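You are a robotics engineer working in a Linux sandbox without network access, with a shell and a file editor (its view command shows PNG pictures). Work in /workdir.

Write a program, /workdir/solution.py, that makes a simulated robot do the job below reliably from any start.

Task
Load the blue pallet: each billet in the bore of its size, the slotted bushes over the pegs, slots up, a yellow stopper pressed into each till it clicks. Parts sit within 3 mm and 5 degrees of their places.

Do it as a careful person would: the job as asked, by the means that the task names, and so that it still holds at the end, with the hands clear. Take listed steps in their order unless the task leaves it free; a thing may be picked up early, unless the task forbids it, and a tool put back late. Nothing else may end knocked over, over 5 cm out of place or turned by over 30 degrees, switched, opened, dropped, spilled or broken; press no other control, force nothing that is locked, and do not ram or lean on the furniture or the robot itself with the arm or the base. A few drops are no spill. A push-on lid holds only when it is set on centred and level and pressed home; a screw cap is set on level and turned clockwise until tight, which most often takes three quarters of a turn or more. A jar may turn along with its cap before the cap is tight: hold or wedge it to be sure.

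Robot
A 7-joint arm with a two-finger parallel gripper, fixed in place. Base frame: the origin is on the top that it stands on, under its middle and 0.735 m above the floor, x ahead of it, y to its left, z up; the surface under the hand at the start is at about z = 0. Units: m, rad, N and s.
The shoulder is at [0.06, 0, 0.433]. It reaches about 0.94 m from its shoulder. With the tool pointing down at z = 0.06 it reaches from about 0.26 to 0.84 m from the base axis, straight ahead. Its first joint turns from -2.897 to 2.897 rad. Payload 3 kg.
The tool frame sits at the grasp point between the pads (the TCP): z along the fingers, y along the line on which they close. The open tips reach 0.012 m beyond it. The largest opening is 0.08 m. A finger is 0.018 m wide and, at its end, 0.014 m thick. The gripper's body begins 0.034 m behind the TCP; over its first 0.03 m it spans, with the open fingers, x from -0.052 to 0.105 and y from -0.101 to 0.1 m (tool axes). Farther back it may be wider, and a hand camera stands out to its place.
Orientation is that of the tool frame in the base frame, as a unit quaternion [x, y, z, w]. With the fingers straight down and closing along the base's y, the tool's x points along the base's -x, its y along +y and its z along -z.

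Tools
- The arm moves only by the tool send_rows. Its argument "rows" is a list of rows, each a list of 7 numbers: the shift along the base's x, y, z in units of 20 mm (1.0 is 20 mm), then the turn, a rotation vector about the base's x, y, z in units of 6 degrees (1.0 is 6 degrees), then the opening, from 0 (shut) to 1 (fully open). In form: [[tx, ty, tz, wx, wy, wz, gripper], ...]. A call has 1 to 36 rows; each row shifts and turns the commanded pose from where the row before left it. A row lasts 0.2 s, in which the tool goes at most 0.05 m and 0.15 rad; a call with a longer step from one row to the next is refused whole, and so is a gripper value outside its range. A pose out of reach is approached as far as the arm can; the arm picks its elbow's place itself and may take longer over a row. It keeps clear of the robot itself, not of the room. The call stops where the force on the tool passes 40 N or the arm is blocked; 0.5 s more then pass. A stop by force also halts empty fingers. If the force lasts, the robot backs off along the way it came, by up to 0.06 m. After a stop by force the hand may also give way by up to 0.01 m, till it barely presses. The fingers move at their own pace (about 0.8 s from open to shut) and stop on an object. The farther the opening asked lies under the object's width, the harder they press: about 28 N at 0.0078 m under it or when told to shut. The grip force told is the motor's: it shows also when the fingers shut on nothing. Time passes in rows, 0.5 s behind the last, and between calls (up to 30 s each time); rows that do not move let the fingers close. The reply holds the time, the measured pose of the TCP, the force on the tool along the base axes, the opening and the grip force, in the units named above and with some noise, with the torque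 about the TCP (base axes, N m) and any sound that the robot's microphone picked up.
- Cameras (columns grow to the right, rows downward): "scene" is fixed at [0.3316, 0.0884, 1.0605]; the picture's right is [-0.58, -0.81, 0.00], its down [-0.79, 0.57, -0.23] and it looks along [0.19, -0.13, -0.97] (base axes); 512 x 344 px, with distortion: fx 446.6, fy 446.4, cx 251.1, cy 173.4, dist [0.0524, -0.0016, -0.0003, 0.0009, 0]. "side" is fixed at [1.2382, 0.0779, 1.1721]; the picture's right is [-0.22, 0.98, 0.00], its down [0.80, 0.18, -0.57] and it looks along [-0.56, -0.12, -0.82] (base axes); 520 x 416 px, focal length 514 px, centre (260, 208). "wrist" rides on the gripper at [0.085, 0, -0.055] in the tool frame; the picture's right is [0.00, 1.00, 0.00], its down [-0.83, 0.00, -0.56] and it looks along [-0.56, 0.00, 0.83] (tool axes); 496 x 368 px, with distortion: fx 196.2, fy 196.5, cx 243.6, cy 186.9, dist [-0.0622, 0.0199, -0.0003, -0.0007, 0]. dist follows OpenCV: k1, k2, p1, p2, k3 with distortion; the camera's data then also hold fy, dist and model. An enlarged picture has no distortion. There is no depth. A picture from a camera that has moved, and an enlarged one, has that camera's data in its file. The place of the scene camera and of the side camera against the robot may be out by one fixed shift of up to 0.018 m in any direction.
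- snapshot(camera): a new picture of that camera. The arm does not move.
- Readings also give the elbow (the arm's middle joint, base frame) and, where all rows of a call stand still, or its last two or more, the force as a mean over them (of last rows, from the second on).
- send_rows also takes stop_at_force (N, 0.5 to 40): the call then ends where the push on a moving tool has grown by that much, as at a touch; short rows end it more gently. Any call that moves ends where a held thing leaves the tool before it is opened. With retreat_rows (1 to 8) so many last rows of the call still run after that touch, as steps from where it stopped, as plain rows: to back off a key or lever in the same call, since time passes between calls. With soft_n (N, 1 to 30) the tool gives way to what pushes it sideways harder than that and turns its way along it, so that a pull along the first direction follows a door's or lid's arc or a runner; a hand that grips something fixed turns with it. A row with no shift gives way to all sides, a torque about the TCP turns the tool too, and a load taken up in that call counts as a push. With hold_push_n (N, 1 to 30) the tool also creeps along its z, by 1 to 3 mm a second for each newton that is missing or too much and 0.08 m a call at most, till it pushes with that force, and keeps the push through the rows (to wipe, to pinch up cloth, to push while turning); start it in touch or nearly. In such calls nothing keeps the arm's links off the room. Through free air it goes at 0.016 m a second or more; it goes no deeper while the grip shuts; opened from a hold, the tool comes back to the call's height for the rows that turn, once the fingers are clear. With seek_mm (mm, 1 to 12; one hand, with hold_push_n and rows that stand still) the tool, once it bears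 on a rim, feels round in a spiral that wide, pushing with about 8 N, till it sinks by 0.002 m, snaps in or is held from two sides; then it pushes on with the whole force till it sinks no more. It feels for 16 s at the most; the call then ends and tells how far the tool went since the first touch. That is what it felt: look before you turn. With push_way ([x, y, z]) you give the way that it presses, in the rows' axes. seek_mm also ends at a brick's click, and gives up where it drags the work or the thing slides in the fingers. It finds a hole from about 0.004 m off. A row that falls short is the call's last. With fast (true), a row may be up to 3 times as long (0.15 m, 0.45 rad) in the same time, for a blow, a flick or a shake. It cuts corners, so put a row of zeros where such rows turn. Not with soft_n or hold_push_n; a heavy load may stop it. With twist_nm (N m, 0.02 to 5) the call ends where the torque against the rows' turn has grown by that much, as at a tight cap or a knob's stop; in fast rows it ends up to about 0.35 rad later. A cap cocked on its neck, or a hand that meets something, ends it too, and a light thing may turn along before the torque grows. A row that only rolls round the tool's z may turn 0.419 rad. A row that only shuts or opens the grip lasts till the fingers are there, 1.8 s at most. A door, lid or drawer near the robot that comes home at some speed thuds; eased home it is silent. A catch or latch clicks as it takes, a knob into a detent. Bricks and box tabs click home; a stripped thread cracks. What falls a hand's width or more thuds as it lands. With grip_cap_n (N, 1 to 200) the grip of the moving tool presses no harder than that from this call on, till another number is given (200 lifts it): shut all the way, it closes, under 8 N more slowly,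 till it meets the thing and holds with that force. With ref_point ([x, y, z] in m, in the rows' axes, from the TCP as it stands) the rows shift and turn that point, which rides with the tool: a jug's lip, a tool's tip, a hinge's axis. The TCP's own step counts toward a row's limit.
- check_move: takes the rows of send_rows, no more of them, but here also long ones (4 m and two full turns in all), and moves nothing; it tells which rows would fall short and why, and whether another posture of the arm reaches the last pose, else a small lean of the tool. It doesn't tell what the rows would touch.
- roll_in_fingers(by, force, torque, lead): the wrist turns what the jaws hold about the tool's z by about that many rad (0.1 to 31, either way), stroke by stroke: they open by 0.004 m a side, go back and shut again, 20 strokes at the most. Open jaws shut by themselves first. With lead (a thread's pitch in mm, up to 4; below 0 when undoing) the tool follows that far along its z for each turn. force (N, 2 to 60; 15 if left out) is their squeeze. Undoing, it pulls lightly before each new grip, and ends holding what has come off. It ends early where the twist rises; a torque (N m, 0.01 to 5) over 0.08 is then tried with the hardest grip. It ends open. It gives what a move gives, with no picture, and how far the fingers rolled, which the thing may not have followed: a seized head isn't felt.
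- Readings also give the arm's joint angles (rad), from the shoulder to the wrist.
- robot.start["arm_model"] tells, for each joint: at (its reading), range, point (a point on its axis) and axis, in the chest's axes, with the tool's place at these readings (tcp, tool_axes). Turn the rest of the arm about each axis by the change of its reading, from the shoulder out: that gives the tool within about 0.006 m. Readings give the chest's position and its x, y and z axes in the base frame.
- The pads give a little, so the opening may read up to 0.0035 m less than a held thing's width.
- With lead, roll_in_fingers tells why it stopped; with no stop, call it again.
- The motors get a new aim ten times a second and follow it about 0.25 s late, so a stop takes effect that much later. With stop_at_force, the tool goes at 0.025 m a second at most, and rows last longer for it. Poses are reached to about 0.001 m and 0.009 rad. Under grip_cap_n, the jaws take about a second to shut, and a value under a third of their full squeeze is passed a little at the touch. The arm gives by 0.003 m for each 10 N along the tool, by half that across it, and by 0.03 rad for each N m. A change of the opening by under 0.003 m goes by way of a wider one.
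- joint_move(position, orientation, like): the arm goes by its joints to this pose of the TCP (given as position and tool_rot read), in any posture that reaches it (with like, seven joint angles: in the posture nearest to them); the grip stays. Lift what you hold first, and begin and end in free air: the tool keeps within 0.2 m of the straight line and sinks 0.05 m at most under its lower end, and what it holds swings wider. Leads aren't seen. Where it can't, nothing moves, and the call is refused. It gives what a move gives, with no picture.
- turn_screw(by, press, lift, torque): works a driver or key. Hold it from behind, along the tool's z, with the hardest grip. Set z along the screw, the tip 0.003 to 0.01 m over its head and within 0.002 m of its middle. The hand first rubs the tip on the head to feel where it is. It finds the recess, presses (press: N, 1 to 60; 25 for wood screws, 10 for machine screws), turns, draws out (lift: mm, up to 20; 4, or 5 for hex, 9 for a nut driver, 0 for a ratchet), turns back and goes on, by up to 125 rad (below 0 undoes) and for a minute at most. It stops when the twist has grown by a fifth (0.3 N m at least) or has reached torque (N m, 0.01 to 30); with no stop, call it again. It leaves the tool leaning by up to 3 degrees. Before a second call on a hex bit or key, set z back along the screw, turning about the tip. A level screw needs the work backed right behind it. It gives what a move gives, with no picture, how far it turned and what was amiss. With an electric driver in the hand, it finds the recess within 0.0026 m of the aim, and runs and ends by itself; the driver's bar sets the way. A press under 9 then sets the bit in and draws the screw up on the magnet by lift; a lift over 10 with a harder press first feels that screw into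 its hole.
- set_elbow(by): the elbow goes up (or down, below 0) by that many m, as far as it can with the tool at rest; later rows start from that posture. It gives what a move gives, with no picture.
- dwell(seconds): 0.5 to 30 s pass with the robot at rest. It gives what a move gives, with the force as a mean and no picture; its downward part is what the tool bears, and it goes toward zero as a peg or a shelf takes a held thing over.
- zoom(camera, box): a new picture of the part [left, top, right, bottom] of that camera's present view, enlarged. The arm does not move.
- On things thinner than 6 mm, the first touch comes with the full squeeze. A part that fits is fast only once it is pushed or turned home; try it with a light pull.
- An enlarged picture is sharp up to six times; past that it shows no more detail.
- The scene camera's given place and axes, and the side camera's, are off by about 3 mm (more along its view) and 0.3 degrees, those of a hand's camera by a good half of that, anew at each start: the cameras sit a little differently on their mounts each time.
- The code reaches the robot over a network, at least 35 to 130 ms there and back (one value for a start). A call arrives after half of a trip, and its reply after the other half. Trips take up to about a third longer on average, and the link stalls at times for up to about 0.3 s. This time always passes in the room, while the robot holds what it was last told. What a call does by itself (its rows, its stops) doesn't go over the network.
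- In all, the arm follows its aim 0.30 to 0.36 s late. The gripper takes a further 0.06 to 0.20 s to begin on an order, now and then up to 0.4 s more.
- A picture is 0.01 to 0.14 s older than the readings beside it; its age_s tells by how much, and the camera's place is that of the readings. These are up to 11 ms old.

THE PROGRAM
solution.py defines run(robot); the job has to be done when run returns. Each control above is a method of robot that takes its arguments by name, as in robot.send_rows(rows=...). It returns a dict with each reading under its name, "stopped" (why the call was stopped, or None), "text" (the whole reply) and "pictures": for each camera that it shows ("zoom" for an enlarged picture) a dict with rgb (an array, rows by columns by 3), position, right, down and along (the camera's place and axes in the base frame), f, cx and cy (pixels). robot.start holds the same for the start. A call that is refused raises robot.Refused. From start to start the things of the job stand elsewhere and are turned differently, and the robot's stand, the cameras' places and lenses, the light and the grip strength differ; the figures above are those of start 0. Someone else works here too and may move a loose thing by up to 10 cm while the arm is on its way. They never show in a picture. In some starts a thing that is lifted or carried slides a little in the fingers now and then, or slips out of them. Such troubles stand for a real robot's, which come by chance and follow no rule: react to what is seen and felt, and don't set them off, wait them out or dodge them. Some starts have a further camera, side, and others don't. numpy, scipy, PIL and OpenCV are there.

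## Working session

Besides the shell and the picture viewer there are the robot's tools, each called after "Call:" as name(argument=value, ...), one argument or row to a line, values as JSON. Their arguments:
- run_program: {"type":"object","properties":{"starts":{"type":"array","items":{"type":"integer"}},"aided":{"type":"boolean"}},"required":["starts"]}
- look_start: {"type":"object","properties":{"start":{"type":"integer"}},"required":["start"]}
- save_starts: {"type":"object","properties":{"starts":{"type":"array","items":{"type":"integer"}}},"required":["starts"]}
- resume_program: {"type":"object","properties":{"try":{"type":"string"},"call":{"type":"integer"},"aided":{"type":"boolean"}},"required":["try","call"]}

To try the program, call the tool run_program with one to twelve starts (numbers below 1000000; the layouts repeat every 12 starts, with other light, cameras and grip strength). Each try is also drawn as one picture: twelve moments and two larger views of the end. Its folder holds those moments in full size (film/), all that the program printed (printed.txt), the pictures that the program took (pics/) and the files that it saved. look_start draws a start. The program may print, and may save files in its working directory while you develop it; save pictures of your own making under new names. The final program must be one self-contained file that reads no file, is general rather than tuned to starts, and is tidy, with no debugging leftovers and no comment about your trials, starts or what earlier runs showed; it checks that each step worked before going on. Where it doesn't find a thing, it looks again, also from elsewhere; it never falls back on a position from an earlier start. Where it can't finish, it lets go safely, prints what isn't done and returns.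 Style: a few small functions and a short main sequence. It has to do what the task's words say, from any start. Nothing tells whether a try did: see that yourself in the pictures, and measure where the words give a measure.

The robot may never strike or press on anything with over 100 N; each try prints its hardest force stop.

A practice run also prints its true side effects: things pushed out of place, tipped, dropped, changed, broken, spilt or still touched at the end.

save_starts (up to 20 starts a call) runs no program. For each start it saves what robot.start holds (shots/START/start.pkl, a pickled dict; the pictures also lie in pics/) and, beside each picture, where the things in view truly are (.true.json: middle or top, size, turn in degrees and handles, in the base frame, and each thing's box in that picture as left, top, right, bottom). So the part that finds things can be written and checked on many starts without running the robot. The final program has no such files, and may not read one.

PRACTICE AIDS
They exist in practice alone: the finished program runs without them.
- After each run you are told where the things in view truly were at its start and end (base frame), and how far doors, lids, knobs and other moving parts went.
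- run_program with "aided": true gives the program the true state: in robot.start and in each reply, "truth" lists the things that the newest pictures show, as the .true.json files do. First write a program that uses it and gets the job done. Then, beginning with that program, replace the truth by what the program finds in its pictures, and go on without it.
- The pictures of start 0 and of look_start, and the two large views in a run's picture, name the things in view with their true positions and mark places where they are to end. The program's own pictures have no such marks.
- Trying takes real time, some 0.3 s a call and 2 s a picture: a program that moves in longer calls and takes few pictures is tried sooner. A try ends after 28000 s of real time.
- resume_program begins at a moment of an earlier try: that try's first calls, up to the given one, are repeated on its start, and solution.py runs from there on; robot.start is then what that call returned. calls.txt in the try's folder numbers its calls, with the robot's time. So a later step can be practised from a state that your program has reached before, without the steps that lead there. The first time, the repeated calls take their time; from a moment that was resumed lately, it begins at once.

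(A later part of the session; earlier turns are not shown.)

```bash
cd /workdir; cat dev/p3_plan.py dev/p4_arm.py
```

```text
# ---------------------------------------------------------------- planning

STANDOFF = 0.06  # the hand comes in along its own axis from this far
TRAVEL_HEIGHT = 0.16  # of the empty hand
CLEARANCE = 0.02  # under a carried part
PICK_MARGIN, DROP_MARGIN = 0.016, 0.009  # by how much the fingers stand wider than the part
REGRIP_COST = 2.5
REACH = 0.55  # of the map of the bench, from the pallet
YAWS = np.radians(np.arange(-90, 181, 15))  # from the azimuth
TILTS = np.radians([0, 10, 20, 30, 36, 42, 50, 58, 65])
SHALLOWS = (0, 0.003, 0.006, 0.008)  # how far the TCP may stay short of a fallen part's axis
ROBOT_FOOT = [Solid(np.zeros(3), np.eye(3), np.array([-0.15, -0.22, 0.06]), np.array([0.15, 0.22, 0.1]), False),
              Solid(SHOULDER * (1, 1, 0), np.eye(3), np.array([-0.093, -0.093, 0.1]), np.array([0.093, 0.093, 0.6]), True)]
WRIST_UNDERSIDE = ring(0.04, -0.06 * UP)[0][::5]

Grip = namedtuple("Grip", "place turn width")  # the tool in the frame of the part; turn is in yaw and tilt
Plan = namedtuple("Plan", "cost part grip source target seat")  # a part goes from pose to pose, maybe into a seat


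@dataclass
class Bench:
    """What is known of the bench."""
    pallet: np.ndarray
    grid: Grid
    ground: list  # places where something was seen to stand on the bench
    filled: list = field(default_factory=list)  # seats
    parts: list = field(default_factory=list)  # the loose ones
    clutter: np.ndarray = None  # the heights of all other things
    fixtures: np.ndarray = None  # the same, at a time when no part was missing
    lost: np.ndarray = None  # where the hand was when something last went wrong
    snags: list = field(default_factory=list)  # poses of the tool that have given trouble

    @cached_property
    def surround(self):
        return ndimage.maximum_filter(self.clutter, 7)

    def solids(self):
        return [solid for part in self.parts for solid in part_solids(part)] + pallet_model(self.pallet, self.filled)[1]

    def without(self, part):
        return replace(self, parts=[other for other in self.parts if other is not part])

    def open_seats(self):
        """The seats that can take a part now; a stopper's has to wait for its bush."""
        return [seat for index, seat in enumerate(SEATS) if seat not in self.filled
                and (seat.kind is not STOPPER or SEATS[index - len(COLUMNS)] in self.filled)]

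    def missing(self):
        """The kinds of the parts that are neither loaded nor found."""
        kinds = [seat.kind for seat in SEATS if seat not in self.filled]
        for part in self.parts:
            kinds.remove(part.kind)
        return kinds

    def heights(self):
        heights = self.clutter
        for solid in self.solids() + ROBOT_FOOT:
            enter, leave = ray_span(solid, self.grid.points(1), -UP)
            heights = np.where(enter < leave, np.maximum(heights, 1 - enter), heights)
        return heights

    def over_ground(self, points):
        return Delaunay(self.ground).find_simplex(points[..., :2]) >= 0


def tool_on(part_pose, grip):
    return wrapped(placed(part_pose, grip.place) + np.r_[0, 0, 0, grip.turn])


def part_in(tool_pose, grip):
    return placed(tool_pose - np.r_[0, 0, 0, grip.turn], -grip.place)


def raised(pose):
    return lifted(pose, max(TRAVEL_HEIGHT - pose[2], 0))


def wrist_of(pose):
    """The wrist's middle from the shoulder (ahead, aside, up), and the hand's dip; also for arrays of poses."""
    x, y, z, yaw, tilt = pose
    back, aside = np.sin(tilt) * np.cos(yaw - azimuth(pose)), np.sin(tilt) * np.sin(yaw - azimuth(pose))
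    dip = np.arctan2(np.cos(tilt), -back)
    return (np.hypot(x - SHOULDER[0], y) + 0.207 * back - 0.088 * np.sin(dip), 0.207 * aside,
            z - SHOULDER[2] + 0.207 * np.cos(tilt) - 0.088 * np.cos(dip), dip)


def strain(pose):
    """Near 0 in the middle of the arm's range, and over 1 where the elbow or the wrist can't give the pose."""
    ahead, aside, up, dip = wrist_of(pose)
    span = np.sqrt(ahead ** 2 + aside ** 2 + up ** 2)
    corner = np.arccos(np.clip((span ** 2 + 0.3928 ** 2 - 0.3266 ** 2) / (2 * span * 0.3928), -1, 1))
    bend = dip + np.arctan2(up, ahead) - corner - 0.21
    roll = pose[3] - azimuth(pose) - np.pi / 4
    return np.abs([(span - 0.47) / 0.245, (bend - 1.3) / 1.75, roll / 2.62, pose[4] / 1.35]).max(0)


@lru_cache
def hand_points(opening, sweep):
    """Points on the faces of the hand as it comes in along its axis, in the tool frame."""
    points = []
    for low, high in hand_boxes(opening):
        low = low - UP * sweep
        steps = [np.linspace(a, b, int((b - a) / 0.008) + 2) for a, b in zip(low, high)]
        lattice = np.stack(np.meshgrid(*steps), -1).reshape(-1, 3)
        points.append(lattice[((lattice == low) | (lattice == high)).any(1)])
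    return np.vstack(points)


def arm_points(pose, tool_points):
    """Points of the tool frame at a pose, together with the underside of the wrist."""
    wrist = placed((*SHOULDER, azimuth(pose), 0), wrist_of(pose)[:3])[:3]
    return np.vstack([pose[:3] + tool_points @ tool_axes(pose).T, wrist + WRIST_UNDERSIDE])


def pose_cost(bench, pose, opening, solids):
    """Infinite where the hand can't be; else it grows as the hand comes near things or the end of its reach."""
    if strain(pose) > 1:
        return np.inf
    points = arm_points(pose, hand_points(opening, STANDOFF))
    points = points[points[:, 2] < max(0.14, pose[2] + 0.05)]
    gaps = [points[:, 2].min() - bench.pallet[2]]
    for solid in solids:
        gaps.append(distance(solid, points).min())
        if min(gaps) < 0.002:
            return np.inf
    worst = max(strain(p) for p in (pose, backed(pose, STANDOFF), raised(backed(pose, STANDOFF))))
    cells = bench.grid.cells(points)
    buried, near = (max((tops[cells] + 0.004 - points[:, 2]).max(), 0) for tops in (bench.clutter, bench.surround))
    snags = sum(np.linalg.norm((pose - snag) / (0.03, 0.03, 0.03, 0.5, 0.3)) < 1 for snag in bench.snags)
    tight = sum(max(1 - gap / 0.012, 0) ** 2 for gap in gaps)
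    return 2 * tight + buried / 0.01 + near / 0.06 + 15 * max(worst - 0.9, 0) + 4 * snags if worst < 1 else np.inf


def stances(part):
    """The poses that all describe a part as it rests, for it is round and a billet's ends are alike."""
    yaw, tilt = part.pose[3:]
    if lies(part):
        angles = [(yaw, tilt), (yaw + np.pi, -tilt)] + [(yaw + np.pi, tilt), (yaw, -tilt)] * (part.kind in BILLETS)
    else:
        angles = [(azimuth(part.pose) + turn, either) for turn in YAWS for either in ((0,) if upright(part) else (np.pi, -np.pi))]
    return [placed(np.r_[middle(part), pair], -UP * part.kind.stack[-1][2] / 2) for pair in angles]


def upright_grips(kind):
    """Ever more tilted grips, deep and shallow, in which the fingertips end at the same height of the part."""
    for tilt in TILTS:
        along = np.array([np.sin(tilt), 0, np.cos(tilt)])
        for shallow in (0, 0.006) if tilt > 0.5 else (0,):
            height = kind.tip + (0.012 - shallow) * along[2] + 0.009 * along[0]
            yield 3 * tilt ** 2 + 100 * shallow, Grip(UP * height + shallow * along, (0, tilt), 2 * kind.stack[-1][0])


def righting_grips(kind):
    """Grips across a part's widest place from all round, in which the wrist can stand it up; clear of the palm."""
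    radius, length = max(kind.stack)[0], kind.stack[-1][2]
    for shallow, hold, tilt in product(SHALLOWS, kind.holds, np.radians(np.arange(-180, 180, 4))):
        along = np.array([np.sin(tilt), 0, np.cos(tilt)])
        if max(-hold * along[2], (length - hold) * along[2]) + radius * abs(along[0]) - shallow < 0.031:
            yield 150 * shallow, Grip(UP * hold + shallow * along, (0, tilt), 2 * radius)


def shifting_grips(part):
    """Grips that only serve to move a lying part: by its ends or, as a stopper is so stubby, from any side."""
    length, rest = part.kind.stack[-1][2], part.pose[4]
    yaws = np.radians(np.arange(15, 360, 15) if part.kind is STOPPER else (90, 270))
    for shallow, yaw, tilt in product(SHALLOWS, yaws, (0, 0.35, 0.7)):
        along = tool_axes((0, 0, 0, yaw, tilt))[:, 2] @ axes_of((0, 0, 0, 0, rest))
        yield 150 * shallow + 1, Grip(UP * length / 2 - shallow * along, (yaw, tilt - rest), length)


def grips(part):
    if upright(part):
        return upright_grips(part.kind)
    return [*righting_grips(part.kind), *(shifting_grips(part) if lies(part) else ())]


def serves(plan, goal, seat):
    """Whether a pick suits a goal: a seat takes only an upright part, and a shifting grip can't tilt one."""
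    if seat:
        return upright(plan.part) and plan.grip.turn[1] <= goal.kind.lean
    return not plan.grip.turn[0] or np.isclose(abs(goal.pose[4]), abs(plan.part.pose[4]))


def best_stances(bench, part, margin):
    """A function of a grip and a liked yaw of the tool that gives the cost and the pose of a part's best stance."""
    solids = [solid for solid in bench.solids() if np.linalg.norm(solid.origin - part.pose[:3]) < 0.3] + ROBOT_FOOT
    poses = stances(part)

    def best_stance(grip, liked):
        tools = [tool_on(pose, grip) for pose in poses]
        costs = [pose_cost(bench, tool, grip.width + margin, solids) + 0.08 * abs(tool[3] - liked) for tool in tools]
        return min(costs), poses[np.argmin(costs)]

    return best_stance


def picks(bench, part):
    """The ways to pick a part up, as plans that have no target yet, the cheapest first."""
    best_stance, plans = best_stances(bench.without(part), part, PICK_MARGIN), []
    for cost, grip in grips(part):
        pick_cost, source = best_stance(grip, azimuth(part.pose))
        plans.append(Plan(cost + pick_cost, part, grip, source, None, None))
    return sorted(plans, key=lambda plan: plan.cost)


def best_plan(bench, plans, goal, seat, bound):
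    """The cheapest way, under a bound, to bring a part to a goal after one of its picks; None if there is none."""
    best, best_stance = None, best_stances(bench.without(plans[0].part), goal, DROP_MARGIN)
    for plan in plans:
        if plan.cost < bound and serves(plan, goal, seat):
            drop_cost, target = best_stance(plan.grip, tool_on(plan.source, plan.grip)[3])
            if plan.cost + drop_cost < bound:
                bound = plan.cost + drop_cost
                best = plan._replace(cost=bound, target=target, seat=seat)
    return best


def free_spots(bench):
    """The roomiest places in easy reach that lie well inside the area where there is known to be bench."""
    grid, floor = bench.grid, bench.pallet[2]
    room, inside = (ndimage.distance_transform_edt(free) * grid.cell
                    for free in (bench.heights() < floor + 0.02, bench.over_ground(grid.xy)))
    radius = np.linalg.norm(grid.xy - SHOULDER[:2], axis=-1)
    score = (np.minimum(room, 0.11) + np.minimum(inside, 0.03) - 0.2 * np.abs(radius - 0.45) + 1) * (inside > 0)
    return [np.r_[grid.xy[cell], floor] for cell in grid.peaks(score, 4, 0.03) if room[cell] > 0.025 and inside[cell]]


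def plan_for(bench, part, seat, spots, bound, staged=False):
    """The first move, at the cost of all, of the cheapest way to seat a part, with changes of grip at free spots."""
    plans, others = picks(bench, part), bench.without(part)
    best = best_plan(bench, plans, Part(part.kind, placed(bench.pallet, seat.place)), seat, bound)
    for tilt in [tilt for tilt in part.kind.rests if tilt < abs(part.pose[4]) + (-0.1 if staged else 0.1)]:
        for spot, turn in product(spots, (-2.2, -3.1, -1.3, 0.5, -0.4, 1.4) if tilt else (0,)):
            limit, rest = (best.cost if best else bound) - REGRIP_COST, rested(part.kind, spot, azimuth(spot) + turn, tilt)
            plan = best_plan(bench, plans, rest, None, limit)
            onward = plan and plan_for(others, rest, seat, [spot], limit - plan.cost, staged=True)
            if onward:
                best = plan._replace(cost=plan.cost + onward.cost + REGRIP_COST)
            if best and tilt:
                return best
    return best


def next_plan(bench, seat):
    """The best move towards filling a seat; None if there is none. A part that is at a seat of its own stays there."""
    def at(part, seat):
        return np.linalg.norm((middle(part) - placed(bench.pallet, seat.place)[:3])[:2]) < 0.028

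    alike = [other for other in bench.open_seats() if other.kind is seat.kind]
    parts = [part for part in bench.parts if at(part, seat)]
    parts = parts or [part for part in bench.parts if not any(at(part, other) for other in alike)]
    best = None
    for part in sorted([part for part in parts if part.kind is seat.kind], key=lambda part: abs(part.pose[4])):
        best = plan_for(bench, part, seat, free_spots(bench.without(part)), best.cost if best else 25) or best
    return best


def least_heights(tops, cell, points):
    """For each cell of a map of heights, how high over it the origin of some points must be for all to clear it."""
    depths = np.full((71, 71), -1.0)
    np.maximum.at(depths, Grid((0, 0), 35 * cell, cell).cells(points), -points[:, 2])
    return -ndimage.grey_erosion(-tops, footprint=depths > -1, structure=depths)


def cheapest_path(places, risks, first, last):
    """The way through a lattice, never back along its first axis, with the least sum of length times risk."""
    index = np.arange(risks.size).reshape(risks.shape)
    steps = [index[step] - index[0, 1, 1] for step in product(range(2), range(3), range(3))]
    fro = np.repeat(index[:-1, 1:-1, 1:-1], len(steps))
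    to, places = fro + np.resize(steps, len(fro)), places.reshape(risks.size, -1)
    costs = np.linalg.norm(places[fro] - places[to], axis=1) * risks.flat[to]
    before = dijkstra(csr_matrix((costs, (fro, to)), (risks.size,) * 2), indices=index[first], return_predecessors=True)[1]
    path = [index[last]]
    while path[-1] != index[first]:
        path.append(before[path[-1]])
    return np.unravel_index(path[::-1], risks.shape)


def lowest_way(bench, tops, start, goal, bulk, careful):
    """Poses from start to goal that keep the hand low and in reach; a careful way also keeps off the bench's edges."""
    grid = Grid(bench.grid.corner + REACH, REACH, 2 * bench.grid.cell)
    turns = np.linspace(start, goal, int(np.linalg.norm((goal - start)[3:]) / 0.25) + 2)
    heights = np.array([least_heights(tops[::2, ::2], grid.cell, bulk(turn)) for turn in [*turns, goal]])
    heights = np.maximum(heights, 0 if careful else TRAVEL_HEIGHT)
    poses = np.array([np.dstack([grid.points(z), np.full(grid.xy.shape, turn[3:])]) for z, turn in zip(heights, [*turns, goal])])
    rise = (heights - heights.min((1, 2), keepdims=True)) / CLEARANCE
    risks = 1 + rise + ndimage.gaussian_filter(rise + 4 * careful * ~bench.over_ground(grid.xy), (0, 2, 2))
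    risks += 300 * np.maximum(strain(np.moveaxis(poses, -1, 0)) - 0.92, 0)
    nodes = cheapest_path(poses * (1, 1, 0.5, 0.04, 0.04), risks, (0, *grid.cells(start)), (len(turns) - 1, *grid.cells(goal)))
    return np.vstack([start, ndimage.uniform_filter1d(poses[nodes], 3, axis=0)[1:-1], goal])


def best_route(bench, start, goal, opening, load=()):
    """A way that clears all things, down to a goal or to as near over it as is surely free.

    A load is kept low, so that a slip does the least harm.
    """
    def bulk(pose):
        hand = arm_points(pose, hand_points(opening, 0)) - lifted(pose, 0.008)[:3]
        return np.vstack([hand, np.reshape(load, (-1, 3)) @ tool_axes(pose).T - UP * CLEARANCE])

    heights, loaded = bench.heights(), len(load) > 0
    heights = heights + np.clip(heights - bench.pallet[2], 0, 0.005)
    tops = [ndimage.maximum_filter(heights, size) for size in (1, 3, 5, 7)]  # the margin narrows at the ends
    route, stride = lowest_way(bench, tops[-1], start, goal, bulk, loaded), 2 if loaded else 5
    for index, pose in enumerate(route):
        points = bulk(pose) + (*pose[:2], 0)
        pose[2] = (tops[min(index, len(route) - 1 - index, 3)][bench.grid.cells(points)] - points[:, 2]).max()
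    end = lifted(goal, max(route[-1, 2] - goal[2], 0))
    least = 0 if loaded else np.linspace(raised(start)[2], raised(goal)[2], len(route))
    route[:, 2] = np.maximum(ndimage.maximum_filter1d(route[:, 2], 2 * stride + 1), least)
    return [*route[:-1:stride], route[-1], end]


# ---------------------------------------------------------------- the arm

FULL_OPENING = 0.08


class Surprise(Exception):
    """Something isn't as it was expected; the bench has to be looked over again."""


class Snag(Surprise):
    """The hand didn't get to where it should."""


def camera_axes(picture):
    return Rotation.from_matrix(np.c_[picture["right"], picture["down"], picture["along"]]).as_matrix()


def view_of(picture, eye, axes, blinds=(), gains=1):
    centre = np.array([picture["cx"], picture["cy"]]) - 0.5
    return View(picture["rgb"] * gains, picture["f"], centre, eye, axes, list(blinds))


class Arm:
    """The robot with its latest readings, the opening that is asked for and the hand camera's calibration."""

    def __init__(self, robot):
        self.robot, self.now, self.opening, self.clicked = robot, robot.start, FULL_OPENING, False
        self.mount = CAMERA_PLACE, self.axes().T @ camera_axes(robot.start["pictures"]["wrist"])
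        self.gains, self.grip = np.ones(3), None

    def axes(self):
        return Rotation.from_quat(self.now["tool_rot"]).as_matrix()

    def pose(self):
        axes = self.axes()
        return wrapped(np.r_[self.now["position"], np.arctan2(-axes[0, 1], axes[1, 1]), np.arctan2(axes[2, 0], -axes[2, 2])])

    def holds(self):
        return self.opening == 0 and self.now["width"] > 0.005

    def send(self, rows, **options):
        """Run rows of a shift and a turn; gives why they were stopped, or None."""
        held = self.holds()
        self.now = self.robot.send_rows(rows=[[*map(float, row), self.opening / FULL_OPENING] for row in rows], **options)
        self.clicked |= "snap" in str(self.now.get("heard"))
        if held and self.opening == 0 and (not self.holds() or "left the tool" in str(self.now["stopped"])):
            raise Surprise("the part has slipped out of the fingers")
        return self.now["stopped"]

    def move(self, path, pace=0.045, **options):
        """Go through poses on straight lines, by at most `pace` a row; gives why it stopped short, or None."""
        poses = [self.pose()]
        for goal in path:
            change = goal - poses[-1]
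            count = int(max(np.linalg.norm(change[:3]) / pace, np.linalg.norm(change[3:]) / 0.12)) + 1
            poses += list(np.linspace(poses[-1], goal, count + 1)[1:])
        poses = poses[1:] + poses[-1:]
        for first in range(0, len(poses), 36):
            frames = [(self.pose()[:3], self.axes())] + [(p[:3], tool_axes(p)) for p in poses[first:first + 36]]
            rows = [np.r_[(b - a) / 0.02, Rotation.from_matrix(to @ fro.T).as_rotvec(degrees=True) / 6]
                    for (a, fro), (b, to) in zip(frames, frames[1:])]
            if self.send(rows, **options):
                return self.now["stopped"]
        return None

    def go(self, path, within=0.015, **options):
        """Move, and make sure that the end of the path is reached."""
        self.move(path, **options)
        miss = np.abs(self.pose() - path[-1])
        if miss[:3].max() > within or miss[3:].max() > 0.08:
            raise Snag("the hand didn't get to where it should")

    def rise(self, height):
        """Go straight up to a height, and come in from the end of the arm's reach if need be."""
        pose = lifted(self.pose(), max(height - self.pose()[2], 0))
        path = [raised(self.pose()), pose]
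        if strain(pose) > 0.9:
            path[1] = np.r_[placed((*SHOULDER[:2], pose[2], azimuth(pose), 0), (0.48, 0, 0))[:3], pose[3], 0]
        self.move(path)

    def mend_posture(self):
        """Bring the elbow back over the line from the shoulder to the hand when it has drifted off it."""
        if abs(self.now["joint angles"][2]) > 0.6:
            self.rise(0.3)
            heading, yaw = azimuth(self.pose()), self.pose()[3]
            with suppress(self.robot.Refused):
                self.now = self.robot.joint_move(position=self.now["position"], orientation=self.now["tool_rot"],
                                                 like=[heading, 0.3, 0, 2.2, 0, 0.6, heading - yaw])

    def set_opening(self, opening):
        self.opening = opening
        self.send(np.zeros((1, 6)))

    def look(self, point, half_angle):
        """An enlarged picture of the hand camera round a point."""
        place, axes, lens = self.pose()[:3], self.axes(), self.robot.start["pictures"]["wrist"]
        eye, eye_axes = place + axes @ self.mount[0], axes @ self.mount[1]
        local, size = (point - eye) @ eye_axes, np.array(lens["rgb"].shape[1::-1])
        half = np.minimum(lens["f"] * half_angle / size[0], 0.5) * size
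        centre = np.clip((lens["cx"], lens["cy"]) + lens["f"] * local[:2] / local[2], half, size - half)
        box = np.rint([centre - half, centre + half]).astype(int).ravel().tolist()
        picture = self.robot.zoom(camera="wrist", box=box)["pictures"]["zoom"]
        blinds = [Solid(place, axes, low, high, False) for low, high in hand_boxes(self.now["width"])[:7]]
        return view_of(picture, eye, eye_axes, blinds, self.gains)

    def look_from(self, station, point=None, half_angle=0.8):
        """Take the camera to a pose high over the bench, and picture a point or all that lies before the fingers."""
        pose = np.r_[station[:3] - tool_axes(station) @ CAMERA_PLACE, station[3:]]
        if self.pose()[2] < pose[2] - 0.05:
            self.rise(pose[2])
        self.go([pose])
        return self.look(station[:3] + tool_axes(station) @ SIGHT_LINE if point is None else point, half_angle)

    def overview(self):
        size = self.robot.start["pictures"]["scene"]["rgb"].shape[1::-1]
        picture = self.robot.zoom(camera="scene", box=[0, 0, *size])["pictures"]["zoom"]
        return view_of(picture, np.array(picture["position"]), camera_axes(picture))
```

```bash
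cd /workdir; cat dev/p5_job.py
```

```text
# ---------------------------------------------------------------- looking over the bench

SURVEY_HEIGHT = 0.42
SURVEY_LINE = ((0.24, 0.35), (0.38, 0.35), (0.52, 0.3), (0.62, 0.05))  # the camera's radius and tilt
SURVEY_SIDES = ((-0.3, -0.1, 0.1, 0.3), (0.2, 0, -0.2))  # the second only if a part is missed
COARSE, FINE = (0.003, 0.002, 0.001), (0.004, 0.002, 0.001, 0.0007)  # how far edges are sought, round by round


def survey_stations(heading, sides):
    """Poses of the camera to and fro over the bench."""
    return [placed((*SHOULDER[:2], SURVEY_HEIGHT, heading, 0), (min(radius, np.sqrt(0.63 ** 2 - side ** 2)), side, 0), tilt)
            for index, side in enumerate(sides) for radius, tilt in SURVEY_LINE[::(-1) ** index]]


def pallet_views(arm, pallet):
    aims = [np.r_[pallet[:3] + UP * PLATE[2], azimuth(pallet) + yaw, tilt]
            for yaw, tilt in ((2.9, 0.15), (1.5, 0), (-1.3, 0), (0, 0.35))]
    return [arm.look_from(np.r_[aim[:3] - 0.27 * tool_axes(aim) @ SIGHT_LINE, aim[3:]]) for aim in aims]


def search_pallet(arm):
    """Find the pallet with the fixed camera, else by taking the hand camera round."""
    pallet = find_pallet(arm.overview())
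    for heading in (0, -0.7, 0.7, -1.4, 1.4):
        if pallet is None:
            pallet = find_pallet(arm.look_from(survey_stations(heading, [0])[1]))
    if pallet is None:
        raise Surprise("the pallet is not to be seen")
    return pallet


def first_look(arm):
    """Find the pallet and calibrate the hand camera on it."""
    arm.rise(0.35)
    views = pallet_views(arm, search_pallet(arm))
    pallet = find_pallet(views[-1])
    if pallet is None:
        raise Surprise("the pallet has gone")
    pallet, error = calibrate(views, pallet)
    if min(support([view], pallet_model(pallet, [])).mean() for view in views) < 0.6:
        raise Surprise("the pictures of the pallet don't agree")
    arm.mount, arm.gains = nudged(*arm.mount, error), white_balance(views, pallet)
    corners = [placed(pallet, PLATE * (x, y, 0))[:2] for x in (-1, 1) for y in (-1, 1)]
    return Bench(pallet, Grid(pallet, REACH, 0.004), corners, lost=pallet)


def track_pallet(bench, views):
    """Correct the pallet's pose, as it is loose; tells whether it was near enough to its last place for that."""
    pose = fit(views, lambda p: pallet_model(p, bench.filled), bench.pallet, (0.005, 0.005, 0.0005, 0.03, 0), FINE)
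    held = support(views, pallet_model(pose, bench.filled))
    if len(held) < 60 or held.mean() < 0.5:
        return False
    bench.pallet = pose
    return True


def regain_pallet(bench, views):
    """Track the pallet, and seek it in one view after the other if it has been moved."""
    for view in views:
        if track_pallet(bench, views):
            return
        found = find_pallet(view, bench.filled)
        if found is not None:
            bench.pallet = np.r_[found[:2], bench.pallet[2], found[3:]]
    raise Surprise("the pallet is not to be seen")


def map_clutter(bench, views):
    floor, solids = bench.pallet[2], bench.solids()
    gaps = np.min([distance(solid, bench.grid.points(floor + 0.01)) for solid in solids], 0)
    bench.clutter = np.where(gaps < 0.008, floor, clutter_heights(views, bench.grid, floor, solids))


def suspects(bench):
    """Where to look for a missing part: first at small things that are new, and near where it was lost."""
    grid, floor = bench.grid, bench.pallet[2]
    weights = 0.3 * (bench.clutter > floor) + 0.7 * (bench.clutter > ndimage.maximum_filter(bench.fixtures, 3))
    score = ndimage.gaussian_filter(weights, 1.5) - ndimage.gaussian_filter(weights, 8)
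    nearness = 1 + np.exp(-((grid.xy - bench.lost[:2]) ** 2).sum(-1) / 0.15 ** 2)
    places = [(score[cell], grid.xy[cell]) for cell in grid.peaks(score * nearness, 6, 0.03)]
    places += [(0.2, placed(bench.pallet, PLATE * (x, 0, 0))[:2]) for x in (-0.5, 0.5)] + [(0.15, bench.lost[:2])]
    places.sort(key=lambda place: -place[0] * nearness[grid.cells(place[1])])
    return [np.r_[xy, level_at(bench.pallet, xy)] for _, xy in places]


def solids_beside(bench, seat):
    return pallet_model(bench.pallet, [other for other in bench.filled if other != seat])[1]


def seat_sighting(views, bench, seat, kind):
    """A part of some kind that stands in a seat, however far it is in."""
    others = solids_beside(bench, seat)
    guesses = [Part(kind, lifted(placed(bench.pallet, seat.place), rise)) for rise in np.arange(0, seat.depth, 0.004)]
    return max((refine(views, guess, others, FINE[1:], rise=0.004) for guess in guesses), key=lambda found: found.evidence)


def inspect(bench, views, point):
    """The missing parts that close views of a place show, in whatever way they rest there."""
    kinds, others = list(dict.fromkeys(bench.missing())), bench.solids()
    sightings = [refine(views, guess, others, COARSE) for kind in kinds for guess in resting_guesses(views, point, kind)
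                 if abs(level_at(bench.pallet, middle(guess)) - point[2]) < 0.01]
    sightings += [seat_sighting(views, bench, seat, kind) for seat in bench.open_seats() for kind in kinds]
    known = bench.parts + [part for part in pallet_parts(bench.pallet, bench.filled) if part.kind is not PEG]
    return best_parts(sightings, bench.missing(), known, 0.58)


def find_parts(arm, bench, views, stations):
    """Find the loose parts: those that stand where they stood, then by close looks from the stations the others."""
    first, known, bench.parts = bench.fixtures is None, bench.parts, []
    guesses = standing_guesses(views, bench.pallet, list(dict.fromkeys(bench.missing())))
    sightings = [refine(views, guess, bench.solids() + ROBOT_FOOT, COARSE) for guess in guesses]
    bench.parts = [part for part in best_parts(sightings, bench.missing(), [], 0.52)
                   if first or any(np.linalg.norm(part.pose - turned(old.pose, 0)) < 0.005 for old in known)]
    map_clutter(bench, views)
    bench.fixtures = bench.clutter if first else bench.fixtures
    for point in suspects(bench):
        clear = [station for station, view in zip(stations, views[-len(stations):]) if view.shows(point, view.blinds + ROBOT_FOOT)]
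        if bench.missing() and clear:
            nearest = sorted(clear, key=lambda station: np.linalg.norm(station[:3] - point))[:3]
            bench.parts += inspect(bench, [arm.look_from(station, point, 0.25) for station in nearest], point)
    new = [found for found in sightings if bench.fixtures[bench.grid.cells(found.part.pose)] < bench.pallet[2] + 0.02]
    bench.parts += best_parts(new, bench.missing(), bench.parts, 0.6)


def take_stock(arm, bench):
    """Picture the bench from above, and find the pallet, the loose parts and the heights of all else."""
    views = []
    for sides in SURVEY_SIDES:
        arm.mend_posture()
        stations = survey_stations(azimuth(bench.pallet), sides)
        views += [arm.look_from(station) for station in stations]
        regain_pallet(bench, views)
        find_parts(arm, bench, views, stations)
        map_clutter(bench, views)
        bench.ground += [part.pose[:2] for part in bench.parts]
        if not bench.missing():
            bench.fixtures = bench.clutter
            return


def is_home(views, bench, seat):
    def model_at(pose):
        return part_model(Part(seat.kind, pose), others)

    home, others = placed(bench.pallet, seat.place), solids_beside(bench, seat)
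    pose = fit(views, model_at, home, (0.002, 0.002, 0.004, 0, 0), COARSE)
    held = support(views, model_at(pose))
    return len(held) > 25 and held.mean() > 0.5 and pose[2] - home[2] < 0.001 + seat.depth / 4


def check_pallet(arm, bench):
    """Look at the pallet from four sides; only the seats whose parts are seen to be home count as filled."""
    views = pallet_views(arm, bench.pallet)
    regain_pallet(bench, views)
    bench.filled = [seat for seat in bench.filled if is_home(views, bench, seat)]


# ---------------------------------------------------------------- handling

def pick(arm, bench, plan):
    """Look at a part from close by and grip it where it is now; gives that pose of it."""
    part, arm.grip = Part(plan.part.kind, plan.source), plan.grip
    arm.mend_posture()
    arm.opening = arm.grip.width + PICK_MARGIN
    arm.go(best_route(bench, arm.pose(), backed(tool_on(part.pose, arm.grip), STANDOFF), arm.opening))
    sighting = refine([arm.look(middle(part), 0.45)], part, bench.solids(), FINE)
    if sighting.support < (0.5 if lies(part) else 0.6):
        raise Surprise(f"the {part.kind.name} is no longer where it was")
    pose = tool_on(sighting.part.pose, arm.grip)
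    arm.go([backed(pose, STANDOFF - 0.01), pose], within=0.003, pace=0.01, soft_n=20, stop_at_force=6)
    arm.set_opening(0)
    if abs(arm.now["width"] + 0.001 - arm.grip.width) > 0.003:
        raise Snag(f"the fingers missed the {part.kind.name}")
    return sighting.part.pose


def carry(arm, bench, kind, target):
    """Take the held part off its place and bring it to a pose."""
    pose = arm.pose()
    part = Part(kind, part_in(pose, arm.grip))
    load = (part_edges(part, pose[:3])[0] - pose[:3]) @ tool_axes(pose)
    clear = lifted(pose, 0.004)
    if level_at(bench.pallet, middle(part)) == bench.pallet[2]:
        clear = backed(clear, CLEARANCE - 0.004)
    arm.go([clear, *best_route(bench, clear, tool_on(target, arm.grip), arm.grip.width, load)], pace=0.025)


def held_part(arm, view, kind):
    """The part as it sits in the fingers now, for it may have slid down or swung; None if it can't be made out."""
    expected, pivot = part_in(arm.pose(), arm.grip), backed(arm.pose(), -0.008)
    best, best_support = None, 0.5
    for swing, slide in product((0, -0.2, 0.2, -0.4, 0.4, -0.6, 0.6, -0.8, 0.8), np.linspace(0, 0.5, 7)):
        foot = (lifted(expected, -slide * kind.stack[-1][2]) - pivot)[:3] @ axes_of(pivot)
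        guess = np.r_[placed(pivot + (0, 0, 0, 0, swing), foot)[:3], expected[3], expected[4] + swing]
        pose = fit([view], lambda p: part_model(Part(kind, p)), guess, (0.002, 0.002, 0.004, 0, 0.06), FINE[1:] + (0.0005,) * 2)
        held = support([view], part_model(Part(kind, pose)), 0.0005).mean() - 0.1 * abs(swing)
        if held > best_support:
            best, best_support = Part(kind, pose), held
    return best


def hover(arm, bench, kind, pose):
    """Bring the held part to a pose and measure the grip there, again if it has changed; gives the picture."""
    for _ in range(3):
        carry(arm, bench, kind, pose)
        view = arm.look(pose[:3], 0.6)
        part, tool = held_part(arm, view, kind), arm.pose()
        if part is None:
            break
        change = part.pose - part_in(tool, arm.grip)
        arm.grip = arm.grip._replace(place=(tool - part.pose)[:3] @ axes_of(part.pose), turn=(tool - part.pose)[3:])
        view.blinds += part_solids(part)
        if np.linalg.norm(change[:3]) < 0.008 and abs(change[4]) < 0.1:
            break
    return view


def lower(arm, target, seat):
    """Lower the held part until it bears. Press a stopper till it clicks, and feel for the hole if a part sticks."""
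    def stuck():
        return part_in(arm.pose(), arm.grip)[2] - target[2] > 0.007

    snaps, arm.clicked = bool(seat) and seat.kind is STOPPER, False
    arm.move([tool_on(lifted(target, -0.008), arm.grip)], pace=0.003, soft_n=5, stop_at_force=15 if snaps else 7)
    if seat and (not arm.clicked if snaps else stuck()):
        arm.send(np.zeros((5, 6)), hold_push_n=25 if snaps else 10, seek_mm=4, push_way=[0, 0, -1])
    if stuck() and not arm.clicked:
        raise Snag("the part doesn't go down")


def let_go(arm):
    arm.set_opening(min(max(arm.now["width"] + DROP_MARGIN, arm.opening), FULL_OPENING))
    arm.move([backed(arm.pose(), STANDOFF)], pace=0.015)


def deliver(arm, bench, kind, target, seat=None):
    """Bring the held part to a target, unless it already stands in it, and let go of it there."""
    depth = seat.depth if seat else 0
    if not seat or np.linalg.norm((part_in(arm.pose(), arm.grip) - target)[:2]) > 0.003:
        view = hover(arm, bench, kind, lifted(target, depth + CLEARANCE))
        if seat:
            if not track_pallet(bench, [view]):
                raise Surprise("the pallet is no longer where it was")
            target = turned(placed(bench.pallet, seat.place), target[3])
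        arm.go([tool_on(lifted(target, depth + 0.004), arm.grip)], within=0.005, pace=0.005, soft_n=20, stop_at_force=6)
    lower(arm, target, seat)
    let_go(arm)


def confirm_seated(arm, bench, seat):
    view = arm.look(placed(bench.pallet, seat.place)[:3] + UP * 0.03, 0.6)
    bench.filled.append(seat)
    track_pallet(bench, [view])
    if not is_home([view], bench, seat):
        bench.filled.remove(seat)
        raise Surprise(f"the {seat.kind.name} isn't home")


def carry_out(arm, bench, plan):
    """Pick and place a part. If it can't be placed it is put back, and a pose that gave trouble is noted."""
    bench.parts, source, kind = bench.without(plan.part).parts, None, plan.part.kind
    try:
        source = pick(arm, bench, plan)
        deliver(arm, bench, kind, plan.target, plan.seat)
        if plan.seat:
            confirm_seated(arm, bench, plan.seat)
        else:
            bench.parts.append(Part(kind, plan.target))
    except Surprise as surprise:
        bench.lost = plan.source if source is None else arm.pose()
        if isinstance(surprise, Snag):
            bench.snags.append(tool_on(plan.source if source is None else plan.target, plan.grip))
        if source is not None and arm.holds():
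            bench.lost = source
            deliver(arm, bench, kind, source)
        raise


def load_pallet(arm, bench):
    """Fill the seats in their order, passing over any for which there is no part or no way."""
    for seat in SEATS:
        for _ in range(6):
            plan = seat in bench.open_seats() and next_plan(bench, seat)
            if not plan:
                break
            carry_out(arm, bench, plan)


def free_hand(arm):
    """Set down whatever is still held, let go and draw back."""
    with suppress(Surprise):
        if arm.holds():
            arm.move([lifted(arm.pose(), -arm.pose()[2])], pace=0.005, stop_at_force=5)
    let_go(arm)
    arm.rise(TRAVEL_HEIGHT)


def run(robot):
    arm, bench, patience = Arm(robot), None, 15
    while patience > 0 and (bench is None or bench.open_seats()):
        try:
            bench = bench or first_look(arm)
            take_stock(arm, bench)
            load_pallet(arm, bench)
            check_pallet(arm, bench)
            patience -= 5
        except (Surprise, robot.Refused) as surprise:
            print(f"Looking again: {surprise}")
            free_hand(arm)
            patience -= 1
    undone = [seat.kind.name for seat in SEATS if bench is None or seat not in bench.filled]
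    print(f"Not loaded: {', '.join(undone)}" if undone else "The pallet is loaded.")
```

```bash
cd /workdir; cat dev/p8_inject.py dev/p9_debug.py dev/show.sh dev/lib.py dev/ed.py dev/t17.py; ls runs/020*; 
```

```text
# ---- development only: let parts fall in mid-carry
import random as _rnd
_I={'n':0,'on':False}
_carry=carry
def carry(arm,bench,kind,target):
    if 'rng' not in _I: _I['rng']=_rnd.Random(int(arm.robot.start['pictures']['scene']['rgb'].sum()))
    _I['on']=_I['n']<INJECT_MAX and _I['rng'].random()<INJECT_P[kind.name[:2] if kind.name[0]=='s' else 'b']
    _I['z']=arm.pose()[2]
    try: _carry(arm,bench,kind,target)
    finally: _I['on']=False
_send=Arm.send
def _isend(self,rows,**o):
    if not _I['on'] or len(rows)<8: return _send(self,rows,**o)
    _I['on']=False; _I['n']+=1
    z=np.cumsum([r[2] for r in rows])*0.02
    i=_I['rng'].choices(range(len(rows)-3),weights=np.maximum(z[1:-2],0.001)**2)[0]
    w=(self.now['width']+0.012)/0.08
    R=[[*map(float,r),w if i<=k<i+2 else 0.0] for k,r in enumerate(rows[:i+3])]+[[0.0]*7]*2
    self.now=self.robot.send_rows(rows=R)
    _log('!! INJECT lift %.0f'%(1000*z[i+1]),self.now['position'],self.now['width'])
    if not self.holds(): raise Surprise('the part has slipped out of the fingers')
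    return _send(self,rows[i+3:],**o) if len(rows)>i+3 else None
Arm.send=_isend
INJECT_MAX,INJECT_P=6,{'b':0.35,'sl':0.45,'st':0.45}


# ---- development only
import time as _t, traceback as _tb, pickle as _pk
np.set_printoptions(precision=4,suppress=True,linewidth=200)
_L=[]; _S={}
def _log(*a): _L.append(' '.join(str(x) for x in a))
class _Proxy:
    def __init__(s,r): s.r=r; s.start=r.start; s.Refused=r.Refused; s.n=0; s.truth=None
    def __getattr__(s,name):
        def call(**k):
            o=getattr(s.r,name)(**k); s.n+=1
            if o.get('truth'): s.truth=o['truth']
            opt={a:b for a,b in k.items() if a not in('rows','position','orientation','like')}
            if name=='zoom': _log('  #%d zoom'%s.n,k['box'])
            elif 'position' in o: _log('  #%d t%.0f'%(s.n,o.get('time',0)),name[:4],len(k.get('rows',[])),opt,o['position'],'w',o['width'],'F',o['contact_force'],'J',np.round(o['joint angles'],1).tolist(),o.get('heard') or '',('STOP '+o['stopped'][:110]) if o['stopped'] else '')
            else: _log('  #%d'%s.n,name,o['text'][:200])
            return o
        return call
def _wrap(name,show):
    f=globals()[name]
    def g(*a,**k):
        t=_t.process_time(); r=f(*a,**k)
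        try:
            m=show(r,*a)
            if m is not None: _log(name,m,'(%.1fs)'%(_t.process_time()-t))
        except Exception as e: _log(name,'logfail',repr(e))
        return r
    globals()[name]=g
def _true(p):
    T=[x for x in _S['r'].truth or [] if 'centre' in x]
    if not T: return ''
    x=min(T,key=lambda x:np.linalg.norm(np.array(x['centre'])-middle(p)))
    return 'est-true %s'%np.round((middle(p)-x['centre'])*1000,1)
def _g(g): return 'grip %s %s'%(np.round(g.place*1000,1),np.round(np.degrees(g.turn),1))
def _p(p): return '%s%s'%(p.kind.name[:2],np.round(p.pose,3).tolist())
_wrap('next_plan',lambda r,b,s:' '.join(map(str,('\n== %s cost %.2f'%(r.part.kind.name,r.cost),r.source,_g(r.grip),r.target,'SEAT' if r.seat else 'STAGE'))) if r else '\n== NO PLAN '+s.kind.name)
_wrap('find_parts',lambda r,arm,b,*a:([_p(p) for p in b.parts],'MISSING',[k.name for k in b.missing()]))
_wrap('suspects',lambda r,b:np.round(r,3).tolist() if b.missing() else None)
_wrap('inspect',lambda r,b,v,pt:(pt,[_p(p) for p in r]))
_wrap('best_parts',lambda r,s,w,k,least:[(_p(x.part),round(float(x.support),2),int(x.evidence)) for x in sorted(s,key=lambda x:-x.evidence)[:3]] if least==0.58 else None)
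_wrap('calibrate',lambda r,*a:(r[0],r[1]*1000))
_wrap('track_pallet',lambda r,b,v:(r,b.pallet,round(float(support(v,pallet_model(b.pallet,b.filled)).mean()),2)))
def _held(r,arm,view,kind):
    if r is None: return 'NONE'
    grip=arm.grip; pose=arm.pose(); g=grip._replace(place=(pose[:3]-r.pose[:3])@axes_of(r.pose),turn=pose[3:]-r.pose[3:])
    return _g(g),'was',_g(grip),round(float(support([view],part_model(r),0.0005).mean()),2),_true(r)
_wrap('held_part',_held)
_wrap('lower',lambda r,arm,target,seat:('rise %.1f'%(1000*(part_in(arm.pose(),arm.grip)[2]-target[2])),arm.clicked))
def _home(r,v,b,seat):
    home,others=placed(b.pallet,seat.place),solids_beside(b,seat); m=lambda p:part_model(Part(seat.kind,p),others)
    pose=fit(v,m,home,(0.002,0.002,0.004,0,0),COARSE)
    return bool(r),seat.kind.name[:2],'views',len(v),'sup %.2f'%support(v,m(pose)).mean(),'off',np.round(1000*(pose-home)[:3],1).tolist()
_wrap('is_home',_home)
_wrap('best_route',lambda r,*a:('z',[int(p[2]*1000) for p in r],'strain %.2f'%max(map(strain,r))))
_refine=refine
def refine(views,part,others,reaches,**k):
    r=_refine(views,part,others,reaches,**k)
    if len(reaches)>3:
        alt=''
        _log('refine',part.kind.name[:2],np.round((r.part.pose-part.pose)*1000,1),'%.2f/%d'%(r.support,r.evidence),alt,_true(r.part))
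    return r
_print=print
def print(*a): _print(*a); _log('!!',*a)
_run=run
def run(robot):
    _S['r']=_Proxy(robot)
    try: _run(_S['r'])
    except Exception: print(_tb.format_exc()[-900:])
    finally: open('log.txt','w').write('\n'.join(_L)+'\n')
#!/bin/bash
for d in "$@"; do echo "=== $d"; grep -nE "^==|^!!|STOP|^find_parts|^inspect.*\['|is_home \(False|^refine.* 0\.[0-5][0-9]/" $d/log.txt | grep -vE "push on|changed by as|SEAT \(" | sed "s/; the commanded.*//; s/np.float64//g; s/, -\?0.0, -\?0.0\]/]/g; s/Looking again: //; s/'//g; s/  */ /g" | awk '/find_parts/{i=index($0,"MISSING"); n=split(substr($0,1,i),a,"\\], "); print substr($0,1,14) " ..." a[n-2] "] " a[n-1] " " substr($0,i); next}{print}' | cut -c1-${W:-190}; done
exec(open('dev/load.py').read())
KK={k.name:k for k in BILLETS+[BUSH,STOPPER]}
def truth(s):
    T={}
    for f in sorted(glob.glob(f'shots/{s}/pics/*.true.json')+glob.glob(f'shots/{s+12}/pics/*.true.json')):
        j=json.load(open(f)); j=j if isinstance(j,list) else j.get('things',j)
        for t in j:
            T[(t['name'],tuple(np.round(t.get('centre',t.get('top')),2)))]=t
    return list(T.values())
def data(s):
    d=pickle.load(open(f'runs/018_start{12+s}/survey.pkl','rb'))
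    for k in('pv','views','oblique'): d[k]=[unview(v) if v else None for v in d[k]]
    g=white_balance(d['pv'],d['pallet']); d['gains']=g
    for v in d['views']+d['oblique']: v.rgb=np.clip(v.rgb*g,0,255).astype(np.float32)
    return d
def hm(h):
    im=cv2.applyColorMap(np.clip(h/0.2*255,0,255).astype(np.uint8),cv2.COLORMAP_JET)
    return cv2.resize(im[::-1,::-1],None,fx=2,fy=2,interpolation=cv2.INTER_NEAREST)
def crop(v,p,r=40,sc=2.5):
    u=v.project(np.array(p)); M=np.float32([[sc,0,(r-u[0])*sc],[0,sc,(r-u[1])*sc]])
    return cv2.warpAffine(v.rgb[...,::-1],M,(int(2*r*sc),)*2,flags=cv2.INTER_CUBIC)
def sights(s): return [Sighting(Part(KK[n],p),a,e) for n,p,a,e in pickle.load(open(f'/tmp/sight{s}.pkl','rb'))]
def pmap(f,xs):
    from multiprocessing import Pool
    with Pool(2) as pool: return pool.map(f,xs,1)
def sub(f,*pairs):
    p=open(f).read()
    for a,b in zip(pairs[::2],pairs[1::2]):
        assert p.count(a)==1,(f,a,p.count(a))
        p=p.replace(a,b)
    open(f,'w').write(p)
def between(f,a,b,new):
    p=open(f).read(); i=p.index(a); j=p.index(b,i) if b else len(p)
    open(f,'w').write(p[:i]+new+p[j:])
P1,P2,P3,P4,P5,P9=['dev/'+n+'.py' for n in 'p1_model p2_vision p3_plan p4_arm p5_job p9_debug'.split()]
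exec(open('dev/lib.py').read())
def hole(views,part,others=[]):
    r=part.kind.stack[0][0]
    i,o=(surface_colours(views,part,others,[(s*r,0.05)]) for s in (0.5,0.8))
    return np.median([1-np.median(a)/np.median(b) for a,b in zip(i,o)])
def one(s):
    V=data(s)['views']; o={'b':[],'s':[]}
    for t in truth(s):
        k=KN.get(t['name'])
        if k in (BUSH,BILLETS[2],BILLETS[3]):
            p=Part(k,np.r_[t['centre'][:2],0,0,0]); p=refine(V,p,[],COARSE).part
            vs=sorted([v for v in V if v.shows(middle(p))],key=lambda v:np.linalg.norm(v.eye-middle(p)))[:5]
            o['s' if k is BUSH else 'b'].append(hole(vs,p))
    return '%d billets max %.2f bushes min %.2f'%(s,max(o['b']),min(o['s']))
print('\n'.join(pmap(one,range(12))))
def picview(f):
    j=json.load(open(f[:-4]+'.json')); im=cv2.imread(f)[...,::-1].astype(float)
    return View(im,j['f'],np.array([j['cx'],j['cy']])-.5,np.array(j['position']),np.c_[j['right'],j['down'],j['along']],[])
for f,k,xy in (('24/pics/107',BILLETS[2],(.571,.005,.008)),('24/pics/271',BUSH,(.571,-.058,.028)),('32/pics/109',BILLETS[3],(.373,.45,.008))):
    v=picview('runs/019_start'+f+'_zoom.png'); pose=fit([v],lambda p:part_model(Part(k,p)),np.r_[xy,0,0],(.005,.005,.001,0,0),FINE)
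    print(f,pose,support([v],part_model(Part(k,pose))).mean(),hole([v],Part(k,pose)))
runs/020_start29:
calls.txt
film
film.png
log.txt
pics
printed.txt
solution.py

runs/020_start31:
calls.txt
film
film.png
log.txt
pics
printed.txt
solution.py

runs/020_start33:
calls.txt
film
film.png
log.txt
pics
printed.txt
solution.py

runs/020_start35:
calls.txt
film
film.png
log.txt
pics
printed.txt
solution.py
```

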